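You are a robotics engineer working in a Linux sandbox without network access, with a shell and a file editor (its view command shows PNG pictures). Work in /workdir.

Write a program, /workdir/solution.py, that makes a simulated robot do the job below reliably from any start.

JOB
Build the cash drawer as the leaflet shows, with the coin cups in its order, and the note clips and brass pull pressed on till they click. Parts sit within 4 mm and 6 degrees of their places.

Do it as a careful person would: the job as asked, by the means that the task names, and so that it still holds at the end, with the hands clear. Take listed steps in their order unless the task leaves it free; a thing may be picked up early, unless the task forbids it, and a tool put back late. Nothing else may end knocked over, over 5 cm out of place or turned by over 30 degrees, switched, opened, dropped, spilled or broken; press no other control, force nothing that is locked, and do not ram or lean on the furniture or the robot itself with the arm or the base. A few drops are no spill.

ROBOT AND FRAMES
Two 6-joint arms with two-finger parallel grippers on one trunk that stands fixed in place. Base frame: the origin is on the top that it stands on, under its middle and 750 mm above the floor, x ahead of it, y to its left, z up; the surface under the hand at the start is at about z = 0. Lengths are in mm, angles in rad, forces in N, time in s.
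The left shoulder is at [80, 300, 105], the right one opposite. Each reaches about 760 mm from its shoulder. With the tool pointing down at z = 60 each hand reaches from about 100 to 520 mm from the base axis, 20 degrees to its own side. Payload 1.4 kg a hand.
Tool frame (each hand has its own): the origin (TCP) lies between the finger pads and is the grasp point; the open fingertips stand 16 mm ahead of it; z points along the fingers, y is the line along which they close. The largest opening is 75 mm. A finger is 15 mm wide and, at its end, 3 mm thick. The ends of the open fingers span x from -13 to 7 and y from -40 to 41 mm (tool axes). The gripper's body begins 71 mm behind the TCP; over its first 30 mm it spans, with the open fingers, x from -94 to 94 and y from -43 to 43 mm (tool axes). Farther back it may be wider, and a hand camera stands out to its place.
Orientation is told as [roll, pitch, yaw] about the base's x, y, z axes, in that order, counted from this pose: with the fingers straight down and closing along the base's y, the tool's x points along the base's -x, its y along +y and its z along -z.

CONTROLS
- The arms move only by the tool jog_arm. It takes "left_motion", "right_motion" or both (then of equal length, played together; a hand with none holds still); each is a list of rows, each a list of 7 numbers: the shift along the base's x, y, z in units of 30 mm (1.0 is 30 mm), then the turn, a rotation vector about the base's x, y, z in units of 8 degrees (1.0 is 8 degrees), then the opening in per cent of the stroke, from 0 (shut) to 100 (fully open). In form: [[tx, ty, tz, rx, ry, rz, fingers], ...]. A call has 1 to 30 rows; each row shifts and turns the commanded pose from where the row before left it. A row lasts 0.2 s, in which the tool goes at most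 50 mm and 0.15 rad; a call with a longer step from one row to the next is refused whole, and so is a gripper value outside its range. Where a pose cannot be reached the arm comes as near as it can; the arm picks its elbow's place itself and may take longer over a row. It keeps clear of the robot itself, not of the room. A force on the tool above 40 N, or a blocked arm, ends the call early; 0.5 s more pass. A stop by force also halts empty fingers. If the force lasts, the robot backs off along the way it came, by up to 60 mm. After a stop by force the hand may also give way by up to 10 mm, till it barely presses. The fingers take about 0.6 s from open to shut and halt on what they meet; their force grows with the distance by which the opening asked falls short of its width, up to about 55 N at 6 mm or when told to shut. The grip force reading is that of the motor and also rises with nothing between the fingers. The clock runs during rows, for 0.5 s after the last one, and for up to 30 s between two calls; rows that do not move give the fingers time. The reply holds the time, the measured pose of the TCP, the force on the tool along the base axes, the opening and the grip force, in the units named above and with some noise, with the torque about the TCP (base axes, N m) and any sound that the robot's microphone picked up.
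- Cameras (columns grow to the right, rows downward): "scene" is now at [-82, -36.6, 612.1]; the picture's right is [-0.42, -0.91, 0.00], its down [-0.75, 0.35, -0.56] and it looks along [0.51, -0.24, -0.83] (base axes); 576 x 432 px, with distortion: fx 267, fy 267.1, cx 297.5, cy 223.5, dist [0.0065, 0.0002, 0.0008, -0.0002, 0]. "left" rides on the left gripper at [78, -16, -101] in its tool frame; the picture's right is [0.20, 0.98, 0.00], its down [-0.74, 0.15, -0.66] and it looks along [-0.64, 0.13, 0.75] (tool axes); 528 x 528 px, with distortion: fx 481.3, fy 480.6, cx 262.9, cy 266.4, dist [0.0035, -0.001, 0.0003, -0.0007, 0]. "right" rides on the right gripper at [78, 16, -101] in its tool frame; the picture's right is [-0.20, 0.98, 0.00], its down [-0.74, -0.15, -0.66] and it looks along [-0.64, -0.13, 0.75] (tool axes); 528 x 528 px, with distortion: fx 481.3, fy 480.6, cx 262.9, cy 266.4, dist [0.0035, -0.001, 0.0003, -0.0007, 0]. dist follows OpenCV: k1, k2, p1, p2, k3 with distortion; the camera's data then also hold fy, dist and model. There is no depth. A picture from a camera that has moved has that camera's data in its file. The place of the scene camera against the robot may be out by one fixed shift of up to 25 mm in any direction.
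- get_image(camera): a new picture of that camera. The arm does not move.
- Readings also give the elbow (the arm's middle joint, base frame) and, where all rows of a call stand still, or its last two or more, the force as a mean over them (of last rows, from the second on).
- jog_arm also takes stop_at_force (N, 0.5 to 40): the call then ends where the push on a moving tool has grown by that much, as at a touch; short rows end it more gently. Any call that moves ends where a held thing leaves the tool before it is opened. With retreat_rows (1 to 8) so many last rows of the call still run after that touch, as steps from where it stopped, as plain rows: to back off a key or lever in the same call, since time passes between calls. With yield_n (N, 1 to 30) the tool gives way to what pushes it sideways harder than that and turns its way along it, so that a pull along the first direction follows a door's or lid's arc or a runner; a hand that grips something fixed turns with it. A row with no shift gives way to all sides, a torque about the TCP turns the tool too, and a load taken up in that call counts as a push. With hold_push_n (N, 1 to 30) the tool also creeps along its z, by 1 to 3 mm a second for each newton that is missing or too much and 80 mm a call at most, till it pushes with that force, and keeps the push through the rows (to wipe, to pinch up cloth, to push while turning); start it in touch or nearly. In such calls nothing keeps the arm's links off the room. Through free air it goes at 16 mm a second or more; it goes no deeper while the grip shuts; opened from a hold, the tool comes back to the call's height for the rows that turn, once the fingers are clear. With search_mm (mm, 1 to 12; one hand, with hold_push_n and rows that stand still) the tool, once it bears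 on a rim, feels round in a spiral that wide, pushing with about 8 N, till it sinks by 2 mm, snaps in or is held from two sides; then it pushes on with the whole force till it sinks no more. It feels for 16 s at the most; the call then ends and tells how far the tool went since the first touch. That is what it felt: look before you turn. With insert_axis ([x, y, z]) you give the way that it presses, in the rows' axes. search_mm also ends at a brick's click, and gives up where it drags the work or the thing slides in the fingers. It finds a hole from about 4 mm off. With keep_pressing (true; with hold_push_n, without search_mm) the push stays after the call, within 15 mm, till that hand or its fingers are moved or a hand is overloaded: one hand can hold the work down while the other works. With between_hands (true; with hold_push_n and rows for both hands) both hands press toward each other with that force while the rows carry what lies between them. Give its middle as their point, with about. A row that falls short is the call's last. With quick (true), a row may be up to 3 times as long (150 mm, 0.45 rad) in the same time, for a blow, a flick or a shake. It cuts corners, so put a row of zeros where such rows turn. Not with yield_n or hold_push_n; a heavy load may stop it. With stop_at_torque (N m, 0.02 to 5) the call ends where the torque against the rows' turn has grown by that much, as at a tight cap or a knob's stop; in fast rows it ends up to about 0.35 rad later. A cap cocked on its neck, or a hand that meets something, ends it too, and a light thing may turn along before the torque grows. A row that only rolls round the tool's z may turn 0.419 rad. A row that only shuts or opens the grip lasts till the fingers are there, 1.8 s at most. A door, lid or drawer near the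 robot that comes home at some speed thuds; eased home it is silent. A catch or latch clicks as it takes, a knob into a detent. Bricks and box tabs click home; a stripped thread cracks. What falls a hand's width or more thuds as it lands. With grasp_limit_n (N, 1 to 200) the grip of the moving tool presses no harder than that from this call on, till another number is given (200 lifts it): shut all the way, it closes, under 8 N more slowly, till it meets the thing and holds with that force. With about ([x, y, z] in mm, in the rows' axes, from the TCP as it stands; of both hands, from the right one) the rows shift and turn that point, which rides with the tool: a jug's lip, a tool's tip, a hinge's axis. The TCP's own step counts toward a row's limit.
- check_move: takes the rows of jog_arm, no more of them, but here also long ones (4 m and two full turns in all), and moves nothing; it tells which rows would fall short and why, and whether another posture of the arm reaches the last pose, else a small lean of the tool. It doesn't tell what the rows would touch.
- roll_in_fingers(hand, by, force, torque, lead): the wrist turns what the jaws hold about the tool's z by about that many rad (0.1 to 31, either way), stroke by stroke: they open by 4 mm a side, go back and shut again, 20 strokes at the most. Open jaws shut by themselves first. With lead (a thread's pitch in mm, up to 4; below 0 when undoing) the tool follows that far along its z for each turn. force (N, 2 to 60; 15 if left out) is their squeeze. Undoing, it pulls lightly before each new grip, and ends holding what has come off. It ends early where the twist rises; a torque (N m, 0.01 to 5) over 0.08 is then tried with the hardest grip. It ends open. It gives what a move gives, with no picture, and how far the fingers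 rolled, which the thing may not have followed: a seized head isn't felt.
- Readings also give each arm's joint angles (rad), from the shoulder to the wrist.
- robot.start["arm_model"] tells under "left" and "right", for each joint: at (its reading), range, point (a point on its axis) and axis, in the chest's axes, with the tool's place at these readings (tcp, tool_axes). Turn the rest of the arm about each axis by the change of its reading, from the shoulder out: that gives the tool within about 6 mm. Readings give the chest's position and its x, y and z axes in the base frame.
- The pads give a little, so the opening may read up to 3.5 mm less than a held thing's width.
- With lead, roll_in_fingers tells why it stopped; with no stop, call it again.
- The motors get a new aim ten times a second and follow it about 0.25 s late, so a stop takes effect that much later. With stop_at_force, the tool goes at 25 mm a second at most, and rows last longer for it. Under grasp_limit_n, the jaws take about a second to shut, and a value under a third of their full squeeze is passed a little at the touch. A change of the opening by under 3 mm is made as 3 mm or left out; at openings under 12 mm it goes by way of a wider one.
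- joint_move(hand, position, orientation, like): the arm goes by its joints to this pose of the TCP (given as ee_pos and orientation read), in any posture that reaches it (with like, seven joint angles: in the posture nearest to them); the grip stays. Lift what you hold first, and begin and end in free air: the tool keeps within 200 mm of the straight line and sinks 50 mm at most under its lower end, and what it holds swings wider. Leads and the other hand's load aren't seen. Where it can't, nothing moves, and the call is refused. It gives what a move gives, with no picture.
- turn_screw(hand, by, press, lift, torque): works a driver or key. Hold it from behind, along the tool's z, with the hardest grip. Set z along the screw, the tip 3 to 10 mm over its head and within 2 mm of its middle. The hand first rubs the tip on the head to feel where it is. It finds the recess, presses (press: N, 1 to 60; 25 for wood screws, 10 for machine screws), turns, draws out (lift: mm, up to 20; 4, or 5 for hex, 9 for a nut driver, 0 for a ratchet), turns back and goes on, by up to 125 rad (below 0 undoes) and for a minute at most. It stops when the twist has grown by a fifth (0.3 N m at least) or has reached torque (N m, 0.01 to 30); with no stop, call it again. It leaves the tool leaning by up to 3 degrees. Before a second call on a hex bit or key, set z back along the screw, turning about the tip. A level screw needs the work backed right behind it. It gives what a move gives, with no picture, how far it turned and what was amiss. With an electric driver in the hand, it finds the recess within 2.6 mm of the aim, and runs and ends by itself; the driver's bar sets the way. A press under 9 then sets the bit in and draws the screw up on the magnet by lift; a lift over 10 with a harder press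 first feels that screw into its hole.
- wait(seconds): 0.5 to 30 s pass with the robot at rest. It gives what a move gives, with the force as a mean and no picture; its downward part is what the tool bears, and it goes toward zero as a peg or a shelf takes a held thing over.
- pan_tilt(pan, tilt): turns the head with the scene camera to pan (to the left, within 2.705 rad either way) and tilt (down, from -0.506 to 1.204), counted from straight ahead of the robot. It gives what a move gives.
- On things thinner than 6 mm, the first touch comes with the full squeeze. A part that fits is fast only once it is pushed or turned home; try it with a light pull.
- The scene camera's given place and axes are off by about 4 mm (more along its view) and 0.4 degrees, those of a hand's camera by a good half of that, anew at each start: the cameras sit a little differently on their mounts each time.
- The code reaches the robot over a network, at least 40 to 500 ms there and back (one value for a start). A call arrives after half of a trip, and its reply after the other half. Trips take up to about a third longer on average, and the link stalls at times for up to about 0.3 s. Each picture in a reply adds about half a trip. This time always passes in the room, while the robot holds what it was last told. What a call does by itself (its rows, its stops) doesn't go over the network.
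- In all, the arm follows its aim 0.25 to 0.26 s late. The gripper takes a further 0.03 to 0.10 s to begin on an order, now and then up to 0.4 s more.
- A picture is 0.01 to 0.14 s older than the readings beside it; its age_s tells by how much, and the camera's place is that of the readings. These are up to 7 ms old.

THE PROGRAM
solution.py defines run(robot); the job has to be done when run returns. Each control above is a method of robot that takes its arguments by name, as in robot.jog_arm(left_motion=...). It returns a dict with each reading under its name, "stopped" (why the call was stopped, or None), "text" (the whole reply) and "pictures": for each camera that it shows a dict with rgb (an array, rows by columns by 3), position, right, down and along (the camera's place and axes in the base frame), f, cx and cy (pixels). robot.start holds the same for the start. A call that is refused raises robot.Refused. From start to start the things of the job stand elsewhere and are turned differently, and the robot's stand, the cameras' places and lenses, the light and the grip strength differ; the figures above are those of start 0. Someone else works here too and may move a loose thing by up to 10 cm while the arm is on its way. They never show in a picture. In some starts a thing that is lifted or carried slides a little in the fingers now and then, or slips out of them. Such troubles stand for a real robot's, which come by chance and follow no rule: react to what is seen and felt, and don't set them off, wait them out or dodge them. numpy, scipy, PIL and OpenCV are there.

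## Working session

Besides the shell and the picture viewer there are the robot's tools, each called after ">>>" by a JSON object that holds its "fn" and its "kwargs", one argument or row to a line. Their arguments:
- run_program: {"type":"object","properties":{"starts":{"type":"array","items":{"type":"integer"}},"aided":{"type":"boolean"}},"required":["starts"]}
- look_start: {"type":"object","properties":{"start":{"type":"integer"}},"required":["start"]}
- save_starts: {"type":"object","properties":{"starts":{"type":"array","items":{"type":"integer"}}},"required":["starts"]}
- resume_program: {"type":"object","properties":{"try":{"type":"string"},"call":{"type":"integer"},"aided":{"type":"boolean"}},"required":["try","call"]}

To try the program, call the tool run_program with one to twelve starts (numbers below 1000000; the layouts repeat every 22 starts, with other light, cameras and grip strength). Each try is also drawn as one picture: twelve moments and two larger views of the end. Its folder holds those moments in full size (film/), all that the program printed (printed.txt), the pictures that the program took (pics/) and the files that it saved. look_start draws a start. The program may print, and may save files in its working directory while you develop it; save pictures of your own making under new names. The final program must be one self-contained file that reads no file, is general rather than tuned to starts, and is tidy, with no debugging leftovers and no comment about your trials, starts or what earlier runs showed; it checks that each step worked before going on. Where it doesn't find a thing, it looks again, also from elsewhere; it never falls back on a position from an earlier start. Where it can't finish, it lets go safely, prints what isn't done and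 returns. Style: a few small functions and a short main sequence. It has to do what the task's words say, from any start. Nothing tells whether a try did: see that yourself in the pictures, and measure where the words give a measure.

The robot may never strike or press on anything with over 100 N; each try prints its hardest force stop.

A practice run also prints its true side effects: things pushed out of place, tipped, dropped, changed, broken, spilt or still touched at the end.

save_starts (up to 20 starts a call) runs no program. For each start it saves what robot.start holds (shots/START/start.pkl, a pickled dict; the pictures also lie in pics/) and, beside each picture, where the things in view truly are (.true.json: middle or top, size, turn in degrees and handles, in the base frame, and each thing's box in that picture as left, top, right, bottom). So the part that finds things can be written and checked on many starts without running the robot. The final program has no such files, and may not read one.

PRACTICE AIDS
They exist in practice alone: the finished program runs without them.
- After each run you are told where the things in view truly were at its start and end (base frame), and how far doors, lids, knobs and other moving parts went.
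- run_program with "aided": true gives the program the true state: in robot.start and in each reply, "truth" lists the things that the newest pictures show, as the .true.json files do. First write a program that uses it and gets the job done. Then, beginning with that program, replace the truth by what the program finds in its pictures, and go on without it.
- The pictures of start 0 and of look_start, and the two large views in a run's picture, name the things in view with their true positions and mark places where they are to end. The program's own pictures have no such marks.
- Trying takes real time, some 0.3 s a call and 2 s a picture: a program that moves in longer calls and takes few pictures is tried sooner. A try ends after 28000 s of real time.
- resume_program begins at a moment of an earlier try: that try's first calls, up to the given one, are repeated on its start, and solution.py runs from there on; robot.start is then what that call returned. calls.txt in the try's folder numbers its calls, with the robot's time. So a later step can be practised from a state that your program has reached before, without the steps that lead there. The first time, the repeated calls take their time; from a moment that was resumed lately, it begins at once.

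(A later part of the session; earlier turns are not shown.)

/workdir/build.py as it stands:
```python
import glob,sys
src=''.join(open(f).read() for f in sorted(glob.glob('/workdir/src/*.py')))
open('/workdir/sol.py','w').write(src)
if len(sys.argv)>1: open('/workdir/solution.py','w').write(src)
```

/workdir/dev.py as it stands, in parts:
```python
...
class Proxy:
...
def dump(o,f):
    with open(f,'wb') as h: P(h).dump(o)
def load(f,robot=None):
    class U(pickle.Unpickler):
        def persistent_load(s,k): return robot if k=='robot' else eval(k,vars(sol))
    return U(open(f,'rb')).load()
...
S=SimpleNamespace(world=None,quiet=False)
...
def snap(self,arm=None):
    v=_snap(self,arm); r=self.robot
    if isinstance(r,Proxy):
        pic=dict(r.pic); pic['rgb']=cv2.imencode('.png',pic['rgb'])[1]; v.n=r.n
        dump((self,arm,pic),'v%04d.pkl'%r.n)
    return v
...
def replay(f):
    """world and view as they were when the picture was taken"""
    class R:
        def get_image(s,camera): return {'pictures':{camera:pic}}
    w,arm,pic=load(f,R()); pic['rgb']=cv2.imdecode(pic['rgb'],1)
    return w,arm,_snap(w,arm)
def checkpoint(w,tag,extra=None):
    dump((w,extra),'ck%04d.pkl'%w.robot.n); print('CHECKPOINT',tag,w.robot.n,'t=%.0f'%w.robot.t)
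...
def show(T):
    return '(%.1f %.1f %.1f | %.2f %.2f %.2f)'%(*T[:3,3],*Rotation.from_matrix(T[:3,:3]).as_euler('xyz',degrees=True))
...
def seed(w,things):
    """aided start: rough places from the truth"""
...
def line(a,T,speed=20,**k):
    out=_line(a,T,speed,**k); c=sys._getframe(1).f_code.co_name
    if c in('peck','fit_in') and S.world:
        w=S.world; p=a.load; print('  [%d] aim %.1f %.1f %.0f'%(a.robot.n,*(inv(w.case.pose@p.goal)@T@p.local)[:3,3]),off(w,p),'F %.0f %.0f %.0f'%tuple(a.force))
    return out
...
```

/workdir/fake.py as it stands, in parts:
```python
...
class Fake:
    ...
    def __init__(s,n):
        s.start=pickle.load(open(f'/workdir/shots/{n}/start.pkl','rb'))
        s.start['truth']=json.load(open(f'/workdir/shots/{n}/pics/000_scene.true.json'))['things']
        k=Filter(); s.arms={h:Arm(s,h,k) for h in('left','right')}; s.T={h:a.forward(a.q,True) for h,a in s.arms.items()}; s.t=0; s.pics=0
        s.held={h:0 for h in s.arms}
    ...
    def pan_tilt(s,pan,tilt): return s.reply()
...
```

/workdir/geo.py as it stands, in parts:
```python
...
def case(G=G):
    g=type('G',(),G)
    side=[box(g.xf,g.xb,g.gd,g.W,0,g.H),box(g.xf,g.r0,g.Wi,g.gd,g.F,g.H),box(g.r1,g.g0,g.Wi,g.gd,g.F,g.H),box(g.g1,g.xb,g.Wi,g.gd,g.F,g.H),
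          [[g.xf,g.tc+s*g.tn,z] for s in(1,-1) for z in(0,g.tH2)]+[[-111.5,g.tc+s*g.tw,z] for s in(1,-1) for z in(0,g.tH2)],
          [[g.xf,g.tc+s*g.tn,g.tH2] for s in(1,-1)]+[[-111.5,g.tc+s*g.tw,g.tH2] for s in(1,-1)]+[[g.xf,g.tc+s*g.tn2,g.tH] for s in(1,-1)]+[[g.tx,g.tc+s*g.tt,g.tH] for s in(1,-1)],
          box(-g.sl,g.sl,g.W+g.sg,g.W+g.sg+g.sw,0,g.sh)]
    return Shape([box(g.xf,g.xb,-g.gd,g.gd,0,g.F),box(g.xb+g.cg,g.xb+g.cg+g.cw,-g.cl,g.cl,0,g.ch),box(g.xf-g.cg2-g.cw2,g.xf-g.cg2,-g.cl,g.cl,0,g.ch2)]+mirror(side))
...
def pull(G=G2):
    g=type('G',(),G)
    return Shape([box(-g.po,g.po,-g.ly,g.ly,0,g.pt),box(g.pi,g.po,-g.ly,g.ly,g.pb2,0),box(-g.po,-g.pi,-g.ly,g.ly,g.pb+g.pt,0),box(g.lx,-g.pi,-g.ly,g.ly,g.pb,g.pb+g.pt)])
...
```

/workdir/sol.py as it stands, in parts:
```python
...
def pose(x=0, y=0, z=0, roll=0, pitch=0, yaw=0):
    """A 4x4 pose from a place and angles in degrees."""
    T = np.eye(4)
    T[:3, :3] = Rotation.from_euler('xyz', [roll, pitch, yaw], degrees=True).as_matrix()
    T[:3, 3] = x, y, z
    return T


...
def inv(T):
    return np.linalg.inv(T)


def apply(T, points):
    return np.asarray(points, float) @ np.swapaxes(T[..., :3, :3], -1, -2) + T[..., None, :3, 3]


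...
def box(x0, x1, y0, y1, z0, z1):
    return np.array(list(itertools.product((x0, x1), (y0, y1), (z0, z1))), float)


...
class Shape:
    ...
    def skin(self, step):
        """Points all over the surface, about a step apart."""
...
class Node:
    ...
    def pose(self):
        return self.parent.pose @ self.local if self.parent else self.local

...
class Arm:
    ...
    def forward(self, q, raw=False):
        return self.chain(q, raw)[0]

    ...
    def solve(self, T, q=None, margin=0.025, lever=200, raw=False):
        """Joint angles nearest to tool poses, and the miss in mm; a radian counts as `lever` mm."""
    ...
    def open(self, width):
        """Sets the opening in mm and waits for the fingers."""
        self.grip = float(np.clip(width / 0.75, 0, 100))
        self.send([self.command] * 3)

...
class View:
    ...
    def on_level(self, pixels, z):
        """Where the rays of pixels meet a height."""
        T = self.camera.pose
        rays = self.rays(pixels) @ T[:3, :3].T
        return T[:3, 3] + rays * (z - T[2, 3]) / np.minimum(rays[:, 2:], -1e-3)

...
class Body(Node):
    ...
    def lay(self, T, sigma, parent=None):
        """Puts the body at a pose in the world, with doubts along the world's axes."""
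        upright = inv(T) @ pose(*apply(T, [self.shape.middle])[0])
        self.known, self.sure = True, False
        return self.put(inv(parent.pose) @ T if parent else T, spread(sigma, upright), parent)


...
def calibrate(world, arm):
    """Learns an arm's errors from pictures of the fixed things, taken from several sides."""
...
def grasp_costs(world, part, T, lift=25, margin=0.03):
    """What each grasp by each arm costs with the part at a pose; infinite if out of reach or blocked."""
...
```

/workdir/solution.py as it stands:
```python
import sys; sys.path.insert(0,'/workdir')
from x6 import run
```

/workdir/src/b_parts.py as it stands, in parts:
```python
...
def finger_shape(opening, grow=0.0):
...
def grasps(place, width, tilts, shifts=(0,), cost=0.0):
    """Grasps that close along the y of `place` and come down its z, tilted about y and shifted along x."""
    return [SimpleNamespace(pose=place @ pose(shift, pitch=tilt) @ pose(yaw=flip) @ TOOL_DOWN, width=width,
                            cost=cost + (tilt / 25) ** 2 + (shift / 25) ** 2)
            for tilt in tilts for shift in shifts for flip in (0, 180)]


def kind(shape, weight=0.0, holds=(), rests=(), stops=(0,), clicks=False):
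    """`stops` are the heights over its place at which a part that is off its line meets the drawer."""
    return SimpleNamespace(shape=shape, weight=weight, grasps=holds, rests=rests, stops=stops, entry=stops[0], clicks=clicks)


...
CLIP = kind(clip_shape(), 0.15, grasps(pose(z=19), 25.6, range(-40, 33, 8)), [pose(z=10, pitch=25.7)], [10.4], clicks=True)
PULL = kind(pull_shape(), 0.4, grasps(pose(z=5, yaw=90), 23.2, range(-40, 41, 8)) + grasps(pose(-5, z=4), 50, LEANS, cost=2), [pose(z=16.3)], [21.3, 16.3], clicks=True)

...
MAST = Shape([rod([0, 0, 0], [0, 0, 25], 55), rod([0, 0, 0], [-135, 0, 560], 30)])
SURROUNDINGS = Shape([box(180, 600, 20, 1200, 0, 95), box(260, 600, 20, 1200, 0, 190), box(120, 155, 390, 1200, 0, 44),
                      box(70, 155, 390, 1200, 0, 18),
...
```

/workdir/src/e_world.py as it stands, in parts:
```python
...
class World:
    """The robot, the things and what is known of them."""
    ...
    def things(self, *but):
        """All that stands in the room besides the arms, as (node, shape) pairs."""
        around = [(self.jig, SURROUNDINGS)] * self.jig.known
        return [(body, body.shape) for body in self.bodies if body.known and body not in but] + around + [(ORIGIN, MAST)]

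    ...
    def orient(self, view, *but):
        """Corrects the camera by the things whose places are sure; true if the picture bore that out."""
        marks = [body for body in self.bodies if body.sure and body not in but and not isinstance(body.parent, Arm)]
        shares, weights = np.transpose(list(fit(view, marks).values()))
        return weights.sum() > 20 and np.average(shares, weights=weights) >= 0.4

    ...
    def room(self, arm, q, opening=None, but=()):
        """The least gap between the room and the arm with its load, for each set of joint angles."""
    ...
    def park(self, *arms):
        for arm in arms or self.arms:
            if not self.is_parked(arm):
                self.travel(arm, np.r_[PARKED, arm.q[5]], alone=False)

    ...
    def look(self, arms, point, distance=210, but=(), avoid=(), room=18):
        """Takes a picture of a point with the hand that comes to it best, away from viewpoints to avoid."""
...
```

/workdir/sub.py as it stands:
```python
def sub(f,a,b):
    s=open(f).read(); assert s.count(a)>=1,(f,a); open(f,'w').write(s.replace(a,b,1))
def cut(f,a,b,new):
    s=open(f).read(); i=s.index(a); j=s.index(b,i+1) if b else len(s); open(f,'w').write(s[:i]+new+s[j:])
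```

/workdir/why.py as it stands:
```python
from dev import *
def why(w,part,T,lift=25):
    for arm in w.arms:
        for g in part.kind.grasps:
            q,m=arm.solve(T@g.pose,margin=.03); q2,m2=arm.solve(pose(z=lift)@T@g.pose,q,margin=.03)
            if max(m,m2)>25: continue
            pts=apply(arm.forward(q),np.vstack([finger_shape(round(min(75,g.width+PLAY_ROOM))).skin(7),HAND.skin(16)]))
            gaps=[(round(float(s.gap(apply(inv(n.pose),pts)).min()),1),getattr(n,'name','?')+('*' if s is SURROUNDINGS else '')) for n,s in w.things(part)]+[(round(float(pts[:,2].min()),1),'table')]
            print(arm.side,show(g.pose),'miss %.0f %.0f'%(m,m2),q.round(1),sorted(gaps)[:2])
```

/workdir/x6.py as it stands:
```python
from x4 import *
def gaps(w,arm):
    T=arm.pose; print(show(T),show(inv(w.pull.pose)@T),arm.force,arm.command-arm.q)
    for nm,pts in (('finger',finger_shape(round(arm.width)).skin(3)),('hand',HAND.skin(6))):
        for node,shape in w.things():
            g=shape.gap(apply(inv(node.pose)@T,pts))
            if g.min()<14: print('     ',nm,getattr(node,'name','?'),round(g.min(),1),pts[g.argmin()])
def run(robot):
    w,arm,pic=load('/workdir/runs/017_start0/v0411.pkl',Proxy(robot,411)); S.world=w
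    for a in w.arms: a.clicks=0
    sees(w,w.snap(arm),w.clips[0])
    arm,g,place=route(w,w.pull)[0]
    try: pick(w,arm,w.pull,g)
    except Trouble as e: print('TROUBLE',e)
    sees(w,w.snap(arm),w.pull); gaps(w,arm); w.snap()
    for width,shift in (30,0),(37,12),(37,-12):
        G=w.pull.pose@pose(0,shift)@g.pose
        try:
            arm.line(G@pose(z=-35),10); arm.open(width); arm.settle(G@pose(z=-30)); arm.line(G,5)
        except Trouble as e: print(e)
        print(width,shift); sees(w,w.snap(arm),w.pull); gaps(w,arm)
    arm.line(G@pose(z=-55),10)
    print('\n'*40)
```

View /workdir/tmp/a.png

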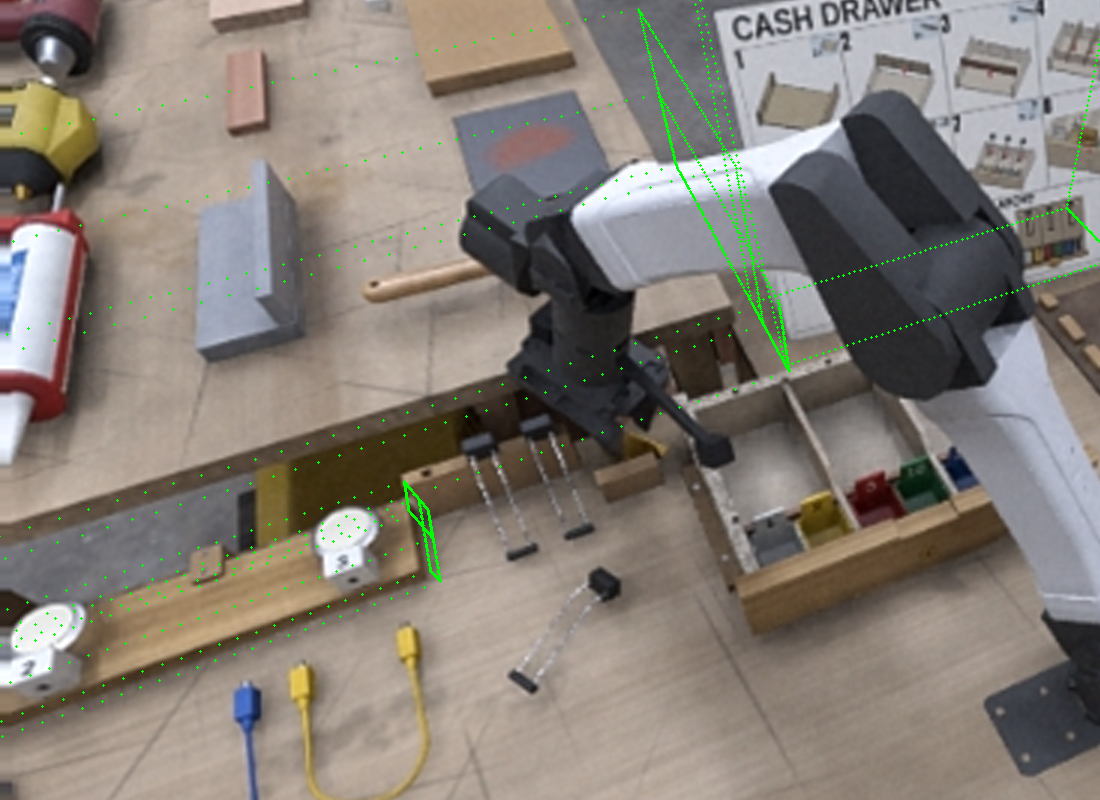

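```bash
cd /workdir && python - <<'E'
from dev import *
import json
w,arm,view=replay('runs/024_start0/v0422.pkl'); w.orient(view)
for px in ((380,412),(100,500),(720,292),(380,432),(732,312)):
    p=np.array([[px[0]/3-.5,(px[1]+150)/3-.5]])
    print(px,[apply(inv(w.jig.pose),view.on_level(p,z))[0] for z in (80,90,100,110,120)])
for n in range(20):
    t=json.load(open(f'shots/{n}/pics/000_scene.true.json'))['things']
    d=min([x for x in t if 'divider' in x['name']] or [dict(centre=[0,0,0])],key=lambda x:x['centre'][0])['centre']; c=np.array([d[0]+69,d[1]+345,0])
    print(n,c[:2],[(x['name'],(np.array(x['centre'])-c).tolist(),x.get('yaw'),x.get('size')) for x in t if not any(k in x['name'] for k in('cup','clip','divider','rail','board','front','plug'))])
E
```

```text
  fit 0 cam 12.5mm 0.26deg 0.4s jig 0.74/7, case 0.71/2, rack 0.77/27, clip ho 0.72/20, back bo 0.52/4, cross r 0.78/1, divider 0.80/6, divider 0.51/2, oak fro 0.76/28, white c 0.77/3, yellow  0.81/3, red cup 0.82/3, green c 0.62/4
(380, 412) [array([183.6 , 382.28,  80.  ]), array([171.87, 378.37,  90.  ]), array([160.14, 374.46, 100.  ]), array([148.42, 370.55, 110.  ]), array([136.69, 366.64, 120.  ])]
(100, 500) [array([179.41, 594.51,  80.  ]), array([167.77, 586.54,  90.  ]), array([156.12, 578.56, 100.  ]), array([144.48, 570.59, 110.  ]), array([132.83, 562.61, 120.  ])]
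(720, 292) [array([207.83,  66.48,  80.  ]), array([195.64,  68.61,  90.  ]), array([183.45,  70.75, 100.  ]), array([171.26,  72.89, 110.  ]), array([159.07,  75.02, 120.  ])]
(380, 432) [array([159.66, 384.53,  80.  ]), array([148.39, 380.58,  90.  ]), array([137.13, 376.62, 100.  ]), array([125.86, 372.67, 110.  ]), array([114.59, 368.71, 120.  ])]
(732, 312) [array([175.58,  65.09,  80.  ]), array([164.01,  67.25,  90.  ]), array([152.44,  69.42, 100.  ]), array([140.86,  71.58, 110.  ]), array([129.29,  73.74, 120.  ])]
0 [ 339. -215.] [('brass edge pull', [116.0, 194.0, 9.0], 37.0, [50.0, 36.0, 18.0])]
1 [ 339. -215.] [('brass edge pull', [-101.0, 376.0, 9.0], 0.0, [50.0, 36.0, 18.0])]
2 [ 289. -165.] [('brass edge pull', [-2.0, 423.0, 9.0], 177.0, [50.0, 36.0, 18.0])]
3 [339. -15.] [('brass edge pull', [-159.0, 106.0, 9.0], 29.0, [50.0, 36.0, 18.0])]
4 [339. -15.] [('brass edge pull', [-9.0, 272.0, 9.0], 165.0, [50.0, 36.0, 18.0])]
5 [ 339. -215.] [('brass edge pull', [70.0, 208.0, 23.0], -90.0, [50.0, 36.0, 18.0])]
6 [ 339. -115.] [('brass edge pull', [70.0, 208.0, 23.0], -90.0, [50.0, 36.0, 18.0])]
7 [339.  85.] [('brass edge pull', [-166.0, 82.0, 9.0], 1.0, [50.0, 36.0, 18.0]), ('wire brush', [271.0, 225.0, 120.0], -90.0, [266.0, 30.0, 40.0])]
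8 [ 339. -165.] [('brass edge pull', [70.0, 208.0, 23.0], -90.0, [50.0, 36.0, 18.0])]
9 [ 339. -215.] [('brass edge pull', [-172.0, 190.0, 9.0], -155.0, [50.0, 36.0, 18.0])]
10 [ 339. -165.] [('brass edge pull', [-84.0, 283.0, 9.0], -32.0, [50.0, 36.0, 18.0])]
11 [ 339. -215.] [('brass edge pull', [70.0, 208.0, 23.0], -90.0, [50.0, 36.0, 18.0])]
12 [ 339. -265.] [('brass edge pull', [118.0, 197.0, 9.0], -148.0, [50.0, 36.0, 18.0]), ('cash drawer case', [0.0, 0.0, 30.0], -90.0, [294.0, 223.0, 60.0])]
13 [ 339. -265.] [('brass edge pull', [45.0, 188.0, 15.0], -87.0, [50.0, 36.0, 18.0]), ('cash drawer case', [0.0, 0.0, 30.0], -90.0, [294.0, 223.0, 60.0])]
14 [ 339. -215.] [('brass edge pull', [24.0, 438.0, 14.0], 53.0, [50.0, 36.0, 18.0])]
15 [ 339. -165.] [('brass edge pull', [70.0, 208.0, 23.0], -90.0, [50.0, 36.0, 18.0])]
16 [ 339. -115.] [('brass edge pull', [70.0, 208.0, 23.0], -90.0, [50.0, 36.0, 18.0])]
17 [ 339. -165.] [('brass edge pull', [158.0, 26.0, 9.0], -3.0, [50.0, 36.0, 18.0])]
18 [ 339. -215.] [('brass edge pull', [70.0, 208.0, 23.0], -90.0, [50.0, 36.0, 18.0])]
19 [ 339. -215.] [('brass edge pull', [70.0, 208.0, 23.0], -90.0, [50.0, 36.0, 18.0])]
```

```bash
cd /workdir && python - <<'E'
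from sub import *
sub('src/b_parts.py',"box(180, 600, 20, 1200, 0, 95), box(260, 600, 20, 1200, 0, 190)","box(158, 600, 62, 1200, 70, 101), box(240, 600, 62, 1200, 0, 190)")
sub('src/b_parts.py',"grasps(pose(z=5, yaw=90), 23.2, range(-40, 41, 8))","grasps(pose(z=5, yaw=90), 23.2, range(-40, 41, 8), (-12, 0, 12))")
E
python build.py; python - <<'E'
from fake import *
from why import why
for n in (0,12,13,17):
  for ghost in (1,0):
    f=Fake(n); w=World(f); seed(w,f.start['truth'])
    if ghost:
        for c,y in zip(w.cups,(113.5,70.5,21.5,-21.5,-70.5,-113.5)): c.goal=pose(-74.5,y,8)
        for b in w.bodies[4:-1]: b.lay(w.case.pose@b.goal,[0]*6)
    c=grasp_costs(w,w.pull,w.pull.pose)
    print(n,'ghost',ghost,show(w.pull.pose))
    for k in np.argsort(c.ravel())[:4]:
        a,g=np.unravel_index(k,c.shape); g_=PULL.grasps[g]; arm=w.arms[a]; q,m=arm.solve(w.pull.pose@g_.pose)
        if c[a,g]<np.inf: print('   ',arm.side,'%.1f'%c[a,g],show(g_.pose),g_.width,'gap %.1f'%w.room(arm,q[None],g_.width+14,[w.pull,arm.other])[0],q)
E
```

```text
0 ghost 1 (451.3 -16.0 16.0 | 0.00 0.00 127.00)
0 ghost 0 (451.3 -16.0 16.0 | 0.00 0.00 127.00)
12 ghost 1 (460.3 -73.3 16.0 | 0.00 0.00 -58.00)
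12 ghost 0 (460.3 -73.3 16.0 | 0.00 0.00 -58.00)
13 ghost 1 (390.2 -76.7 22.0 | 0.00 0.00 3.00)
13 ghost 0 (390.2 -76.7 22.0 | 0.00 0.00 3.00)
17 ghost 1 (497.3 -132.8 16.0 | 0.00 0.00 87.00)
17 ghost 0 (497.3 -132.8 16.0 | 0.00 0.00 87.00)
```

```bash
cd /workdir && python - <<'E'
from fake import *
from why import why
import collections
for n in (0,12,13,17):
    f=Fake(n); w=World(f); seed(w,f.start['truth']); part=w.pull; T=part.pose
    print(n,show(T))
    rows=[]
    for arm in w.arms:
        for g in part.kind.grasps:
            q,m=arm.solve(T@g.pose,margin=.03); q2,m2=arm.solve(pose(z=25)@T@g.pose,q,margin=.03)
            if max(m,m2)>12: continue
            pts=apply(arm.forward(q),np.vstack([finger_shape(round(min(75,g.width+PLAY_ROOM))).skin(7),HAND.skin(16)]))
            gaps=[(round(float(s.gap(apply(inv(n.pose),pts)).min()),1),getattr(n,'name','?')+('*' if s is SURROUNDINGS else '')) for n,s in w.things(part)]+[(round(float(pts[:,2].min()),1),'table')]
            rows.append((-min(gaps)[0],arm.side,show(g.pose),'miss %.0f %.0f'%(m,m2),str(q.round(1)),sorted(gaps)[:2]))
    for r in sorted(rows)[:5]: print('  ',*r[1:])
E
```

```text
0 (451.3 -16.0 16.0 | 0.00 0.00 127.00)
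   left (-0.0 -12.0 5.0 | 180.00 0.00 -90.00) miss 0 1 [ 0.7  1.   0.7  1.4  1.6 -1.8] [(-1.3, 'case'), (0.1, 'jig*')]
   left (0.0 0.0 5.0 | 180.00 0.00 -90.00) miss 0 0 [ 0.8  1.   0.8  1.4  1.6 -1.7] [(-1.6, 'case'), (-0.5, 'clip holder')]
   left (0.0 0.0 5.0 | 180.00 40.00 90.00) miss 0 0 [0.8 0.9 0.9 1.2 2.3 1.4] [(-2.6, 'case'), (0.7, 'clip holder')]
   right (0.0 0.0 5.0 | 180.00 40.00 90.00) miss 0 0 [ 0.6  0.5  1.8  0.2  1.6 -0. ] [(-2.6, 'case'), (0.7, 'clip holder')]
   left (-0.0 -12.0 5.0 | 180.00 -8.00 -90.00) miss 0 0 [ 0.8  1.   0.8  1.3  1.7 -1.7] [(-3.3, 'case'), (1.7, 'clip holder')]
12 (460.3 -73.3 16.0 | 0.00 0.00 -58.00)
   right (-0.0 -12.0 5.0 | 180.00 40.00 -90.00) miss 0 0 [ 0.5  0.3  2.   0.1  1.5 -0. ] [(-2.7, 'case'), (0.7, 'clip holder')]
   right (-0.0 -12.0 5.0 | 180.00 32.00 -90.00) miss 0 0 [ 0.5  0.4  1.8  0.4  1.5 -0. ] [(-3.2, 'jig*'), (-2.7, 'case')]
   right (0.0 0.0 5.0 | 180.00 40.00 -90.00) miss 0 0 [ 0.5  0.4  1.9  0.1  1.5 -0. ] [(-3.7, 'jig*'), (-1.6, 'case')]
   left (0.0 12.0 5.0 | 180.00 -24.00 90.00) miss 6 11 [ 0.9  1.2  0.5  1.4  2.  -1.7] [(-4.3, 'clip holder'), (-3.4, 'case')]
   right (-5.0 0.0 4.0 | 180.00 -16.00 -0.00) miss 0 0 [ 0.7  0.9  1.1  1.2  1.8 -1.4] [(-6.5, 'clip holder'), (-5.3, 'note clip')]
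13 (390.2 -76.7 22.0 | 0.00 0.00 3.00)
   left (-0.0 -12.0 5.0 | 180.00 40.00 90.00) miss 0 0 [ 0.8  0.6  1.5  0.5  1.1 -0.6] [(-2.5, 'clip holder'), (3.3, 'note clip')]
   left (-0.0 -12.0 5.0 | 180.00 32.00 90.00) miss 0 0 [ 0.8  0.7  1.3  0.7  1.2 -0.6] [(-2.8, 'clip holder'), (5.0, 'jig')]
   right (-0.0 -12.0 5.0 | 180.00 0.00 90.00) miss 0 0 [0.5 0.4 1.7 1.  1.6 2. ] [(-2.9, 'case'), (-2.7, 'clip holder')]
   right (-0.0 -12.0 5.0 | 180.00 8.00 90.00) miss 2 2 [0.5 0.5 1.6 1.1 1.7 2. ] [(-2.9, 'case'), (-2.2, 'clip holder')]
   left (-0.0 -12.0 5.0 | 180.00 16.00 90.00) miss 0 0 [ 0.9  1.   0.7  1.2  1.4 -0.6] [(-3.0, 'clip holder'), (0.4, 'case')]
17 (497.3 -132.8 16.0 | 0.00 0.00 87.00)
   right (-5.0 0.0 4.0 | 180.00 0.00 -0.00) miss 0 0 [0.3 0.8 1.2 1.2 1.6 1.9] [(-3.3, 'jig'), (-0.9, 'jig*')]
   right (-5.0 0.0 4.0 | 180.00 -8.00 -0.00) miss 0 0 [0.2 0.7 1.3 1.1 1.4 1.8] [(-4.2, 'jig'), (-0.9, 'jig*')]
   right (-5.0 0.0 4.0 | 180.00 8.00 -0.00) miss 0 0 [0.3 0.8 1.1 1.3 1.7 1.9] [(-4.4, 'jig*'), (-3.4, 'jig')]
   right (-5.0 0.0 4.0 | 180.00 -16.00 -0.00) miss 0 0 [0.2 0.7 1.4 1.  1.3 1.8] [(-4.9, 'jig'), (-3.8, 'jig*')]
   right (0.0 12.0 5.0 | 180.00 24.00 90.00) miss 0 0 [0.4 0.6 1.5 0.7 1.8 0.4] [(-6.2, 'jig*'), (4.6, 'table')]
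```

```bash
cd /workdir && cat > x8.py <<'E'
from dev import *
import json,traceback
def run(robot):
    t0=time.time(); robot=Proxy(robot); w=World(robot); S.world=w; S.quiet=True
    things={}
    def note():
        for t in robot.truth or []: things[(t['name'],tuple(np.round(np.array(t['centre'])/3)))]=t
    note()
    try:
        for a in w.arms:
            a.line(pose(-60,0,110)@a.pose,30,free=True)
        w.park()
        heads=[]
        for pan in (0,-0.75,0.75):
            robot.pan_tilt(pan=pan,tilt=0.95); v=w.snap(); note(); heads.append(robot.n)
        T=list(things.values()); json.dump(dict(things=T,heads=heads),open('things.json','w'))
        seed(w,T)
        for a in w.arms: calibrate(w,a)
        checkpoint(w,'calibrated'); looks=[]
        loose=[t for t in T if any(k in t['name'] for k in('cup','pull','clip'))]+[t for t in T if 'front' in t['name'] and abs(t['yaw']+90)>3]
        loose=[t for t in loose if not('clip' in t['name'] and abs(t['centre'][2]-34)<1.5 and abs(t['yaw']+90)<3 and abs(t['centre'][1]-w.holder.pose[1,3])>20)]
        for t in sorted(loose,key=lambda t:t['centre'][1]):
            try:
                v=w.look(w.arms,np.array(t['centre'],float),230,[b for b in w.bodies if b.known and not b.sure]); looks.append((robot.n,t)); ok=w.orient(v)
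                print(robot.n,t['name'],t['centre'],ok)
            except Trouble as e: print('TROUBLE',t['name'],e)
        json.dump(dict(things=T,heads=heads,looks=looks),open('things.json','w'))
    except Trouble as e: print('TROUBLE',e)
    print('real',time.time()-t0,'cpu',time.process_time(),t0%10000)
    print('\n'*40)
E
echo "import sys; sys.path.insert(0,'/workdir')
from x8 import run" > solution.py; rm -f from.txt; timeout 500 python fake.py x8 2 | tail -62 | head -22
```

```text
34 coin cup [69.0, -122.0, 27.0] True
36 note clip [349.0, 34.0, 13.0] True
38 coin cup [114.0, 41.0, 27.0] True
40 coin cup [240.0, 68.0, 27.0] True
42 coin cup [-13.0, 106.0, 27.0] True
44 note clip [376.0, 150.0, 34.0] True
46 coin cup [282.0, 151.0, 27.0] True
48 coin cup [181.0, 185.0, 27.0] True
50 brass edge pull [287.0, 258.0, 9.0] True
real 8.523820877075195 cpu 8.873315788 4904.264628648758
```

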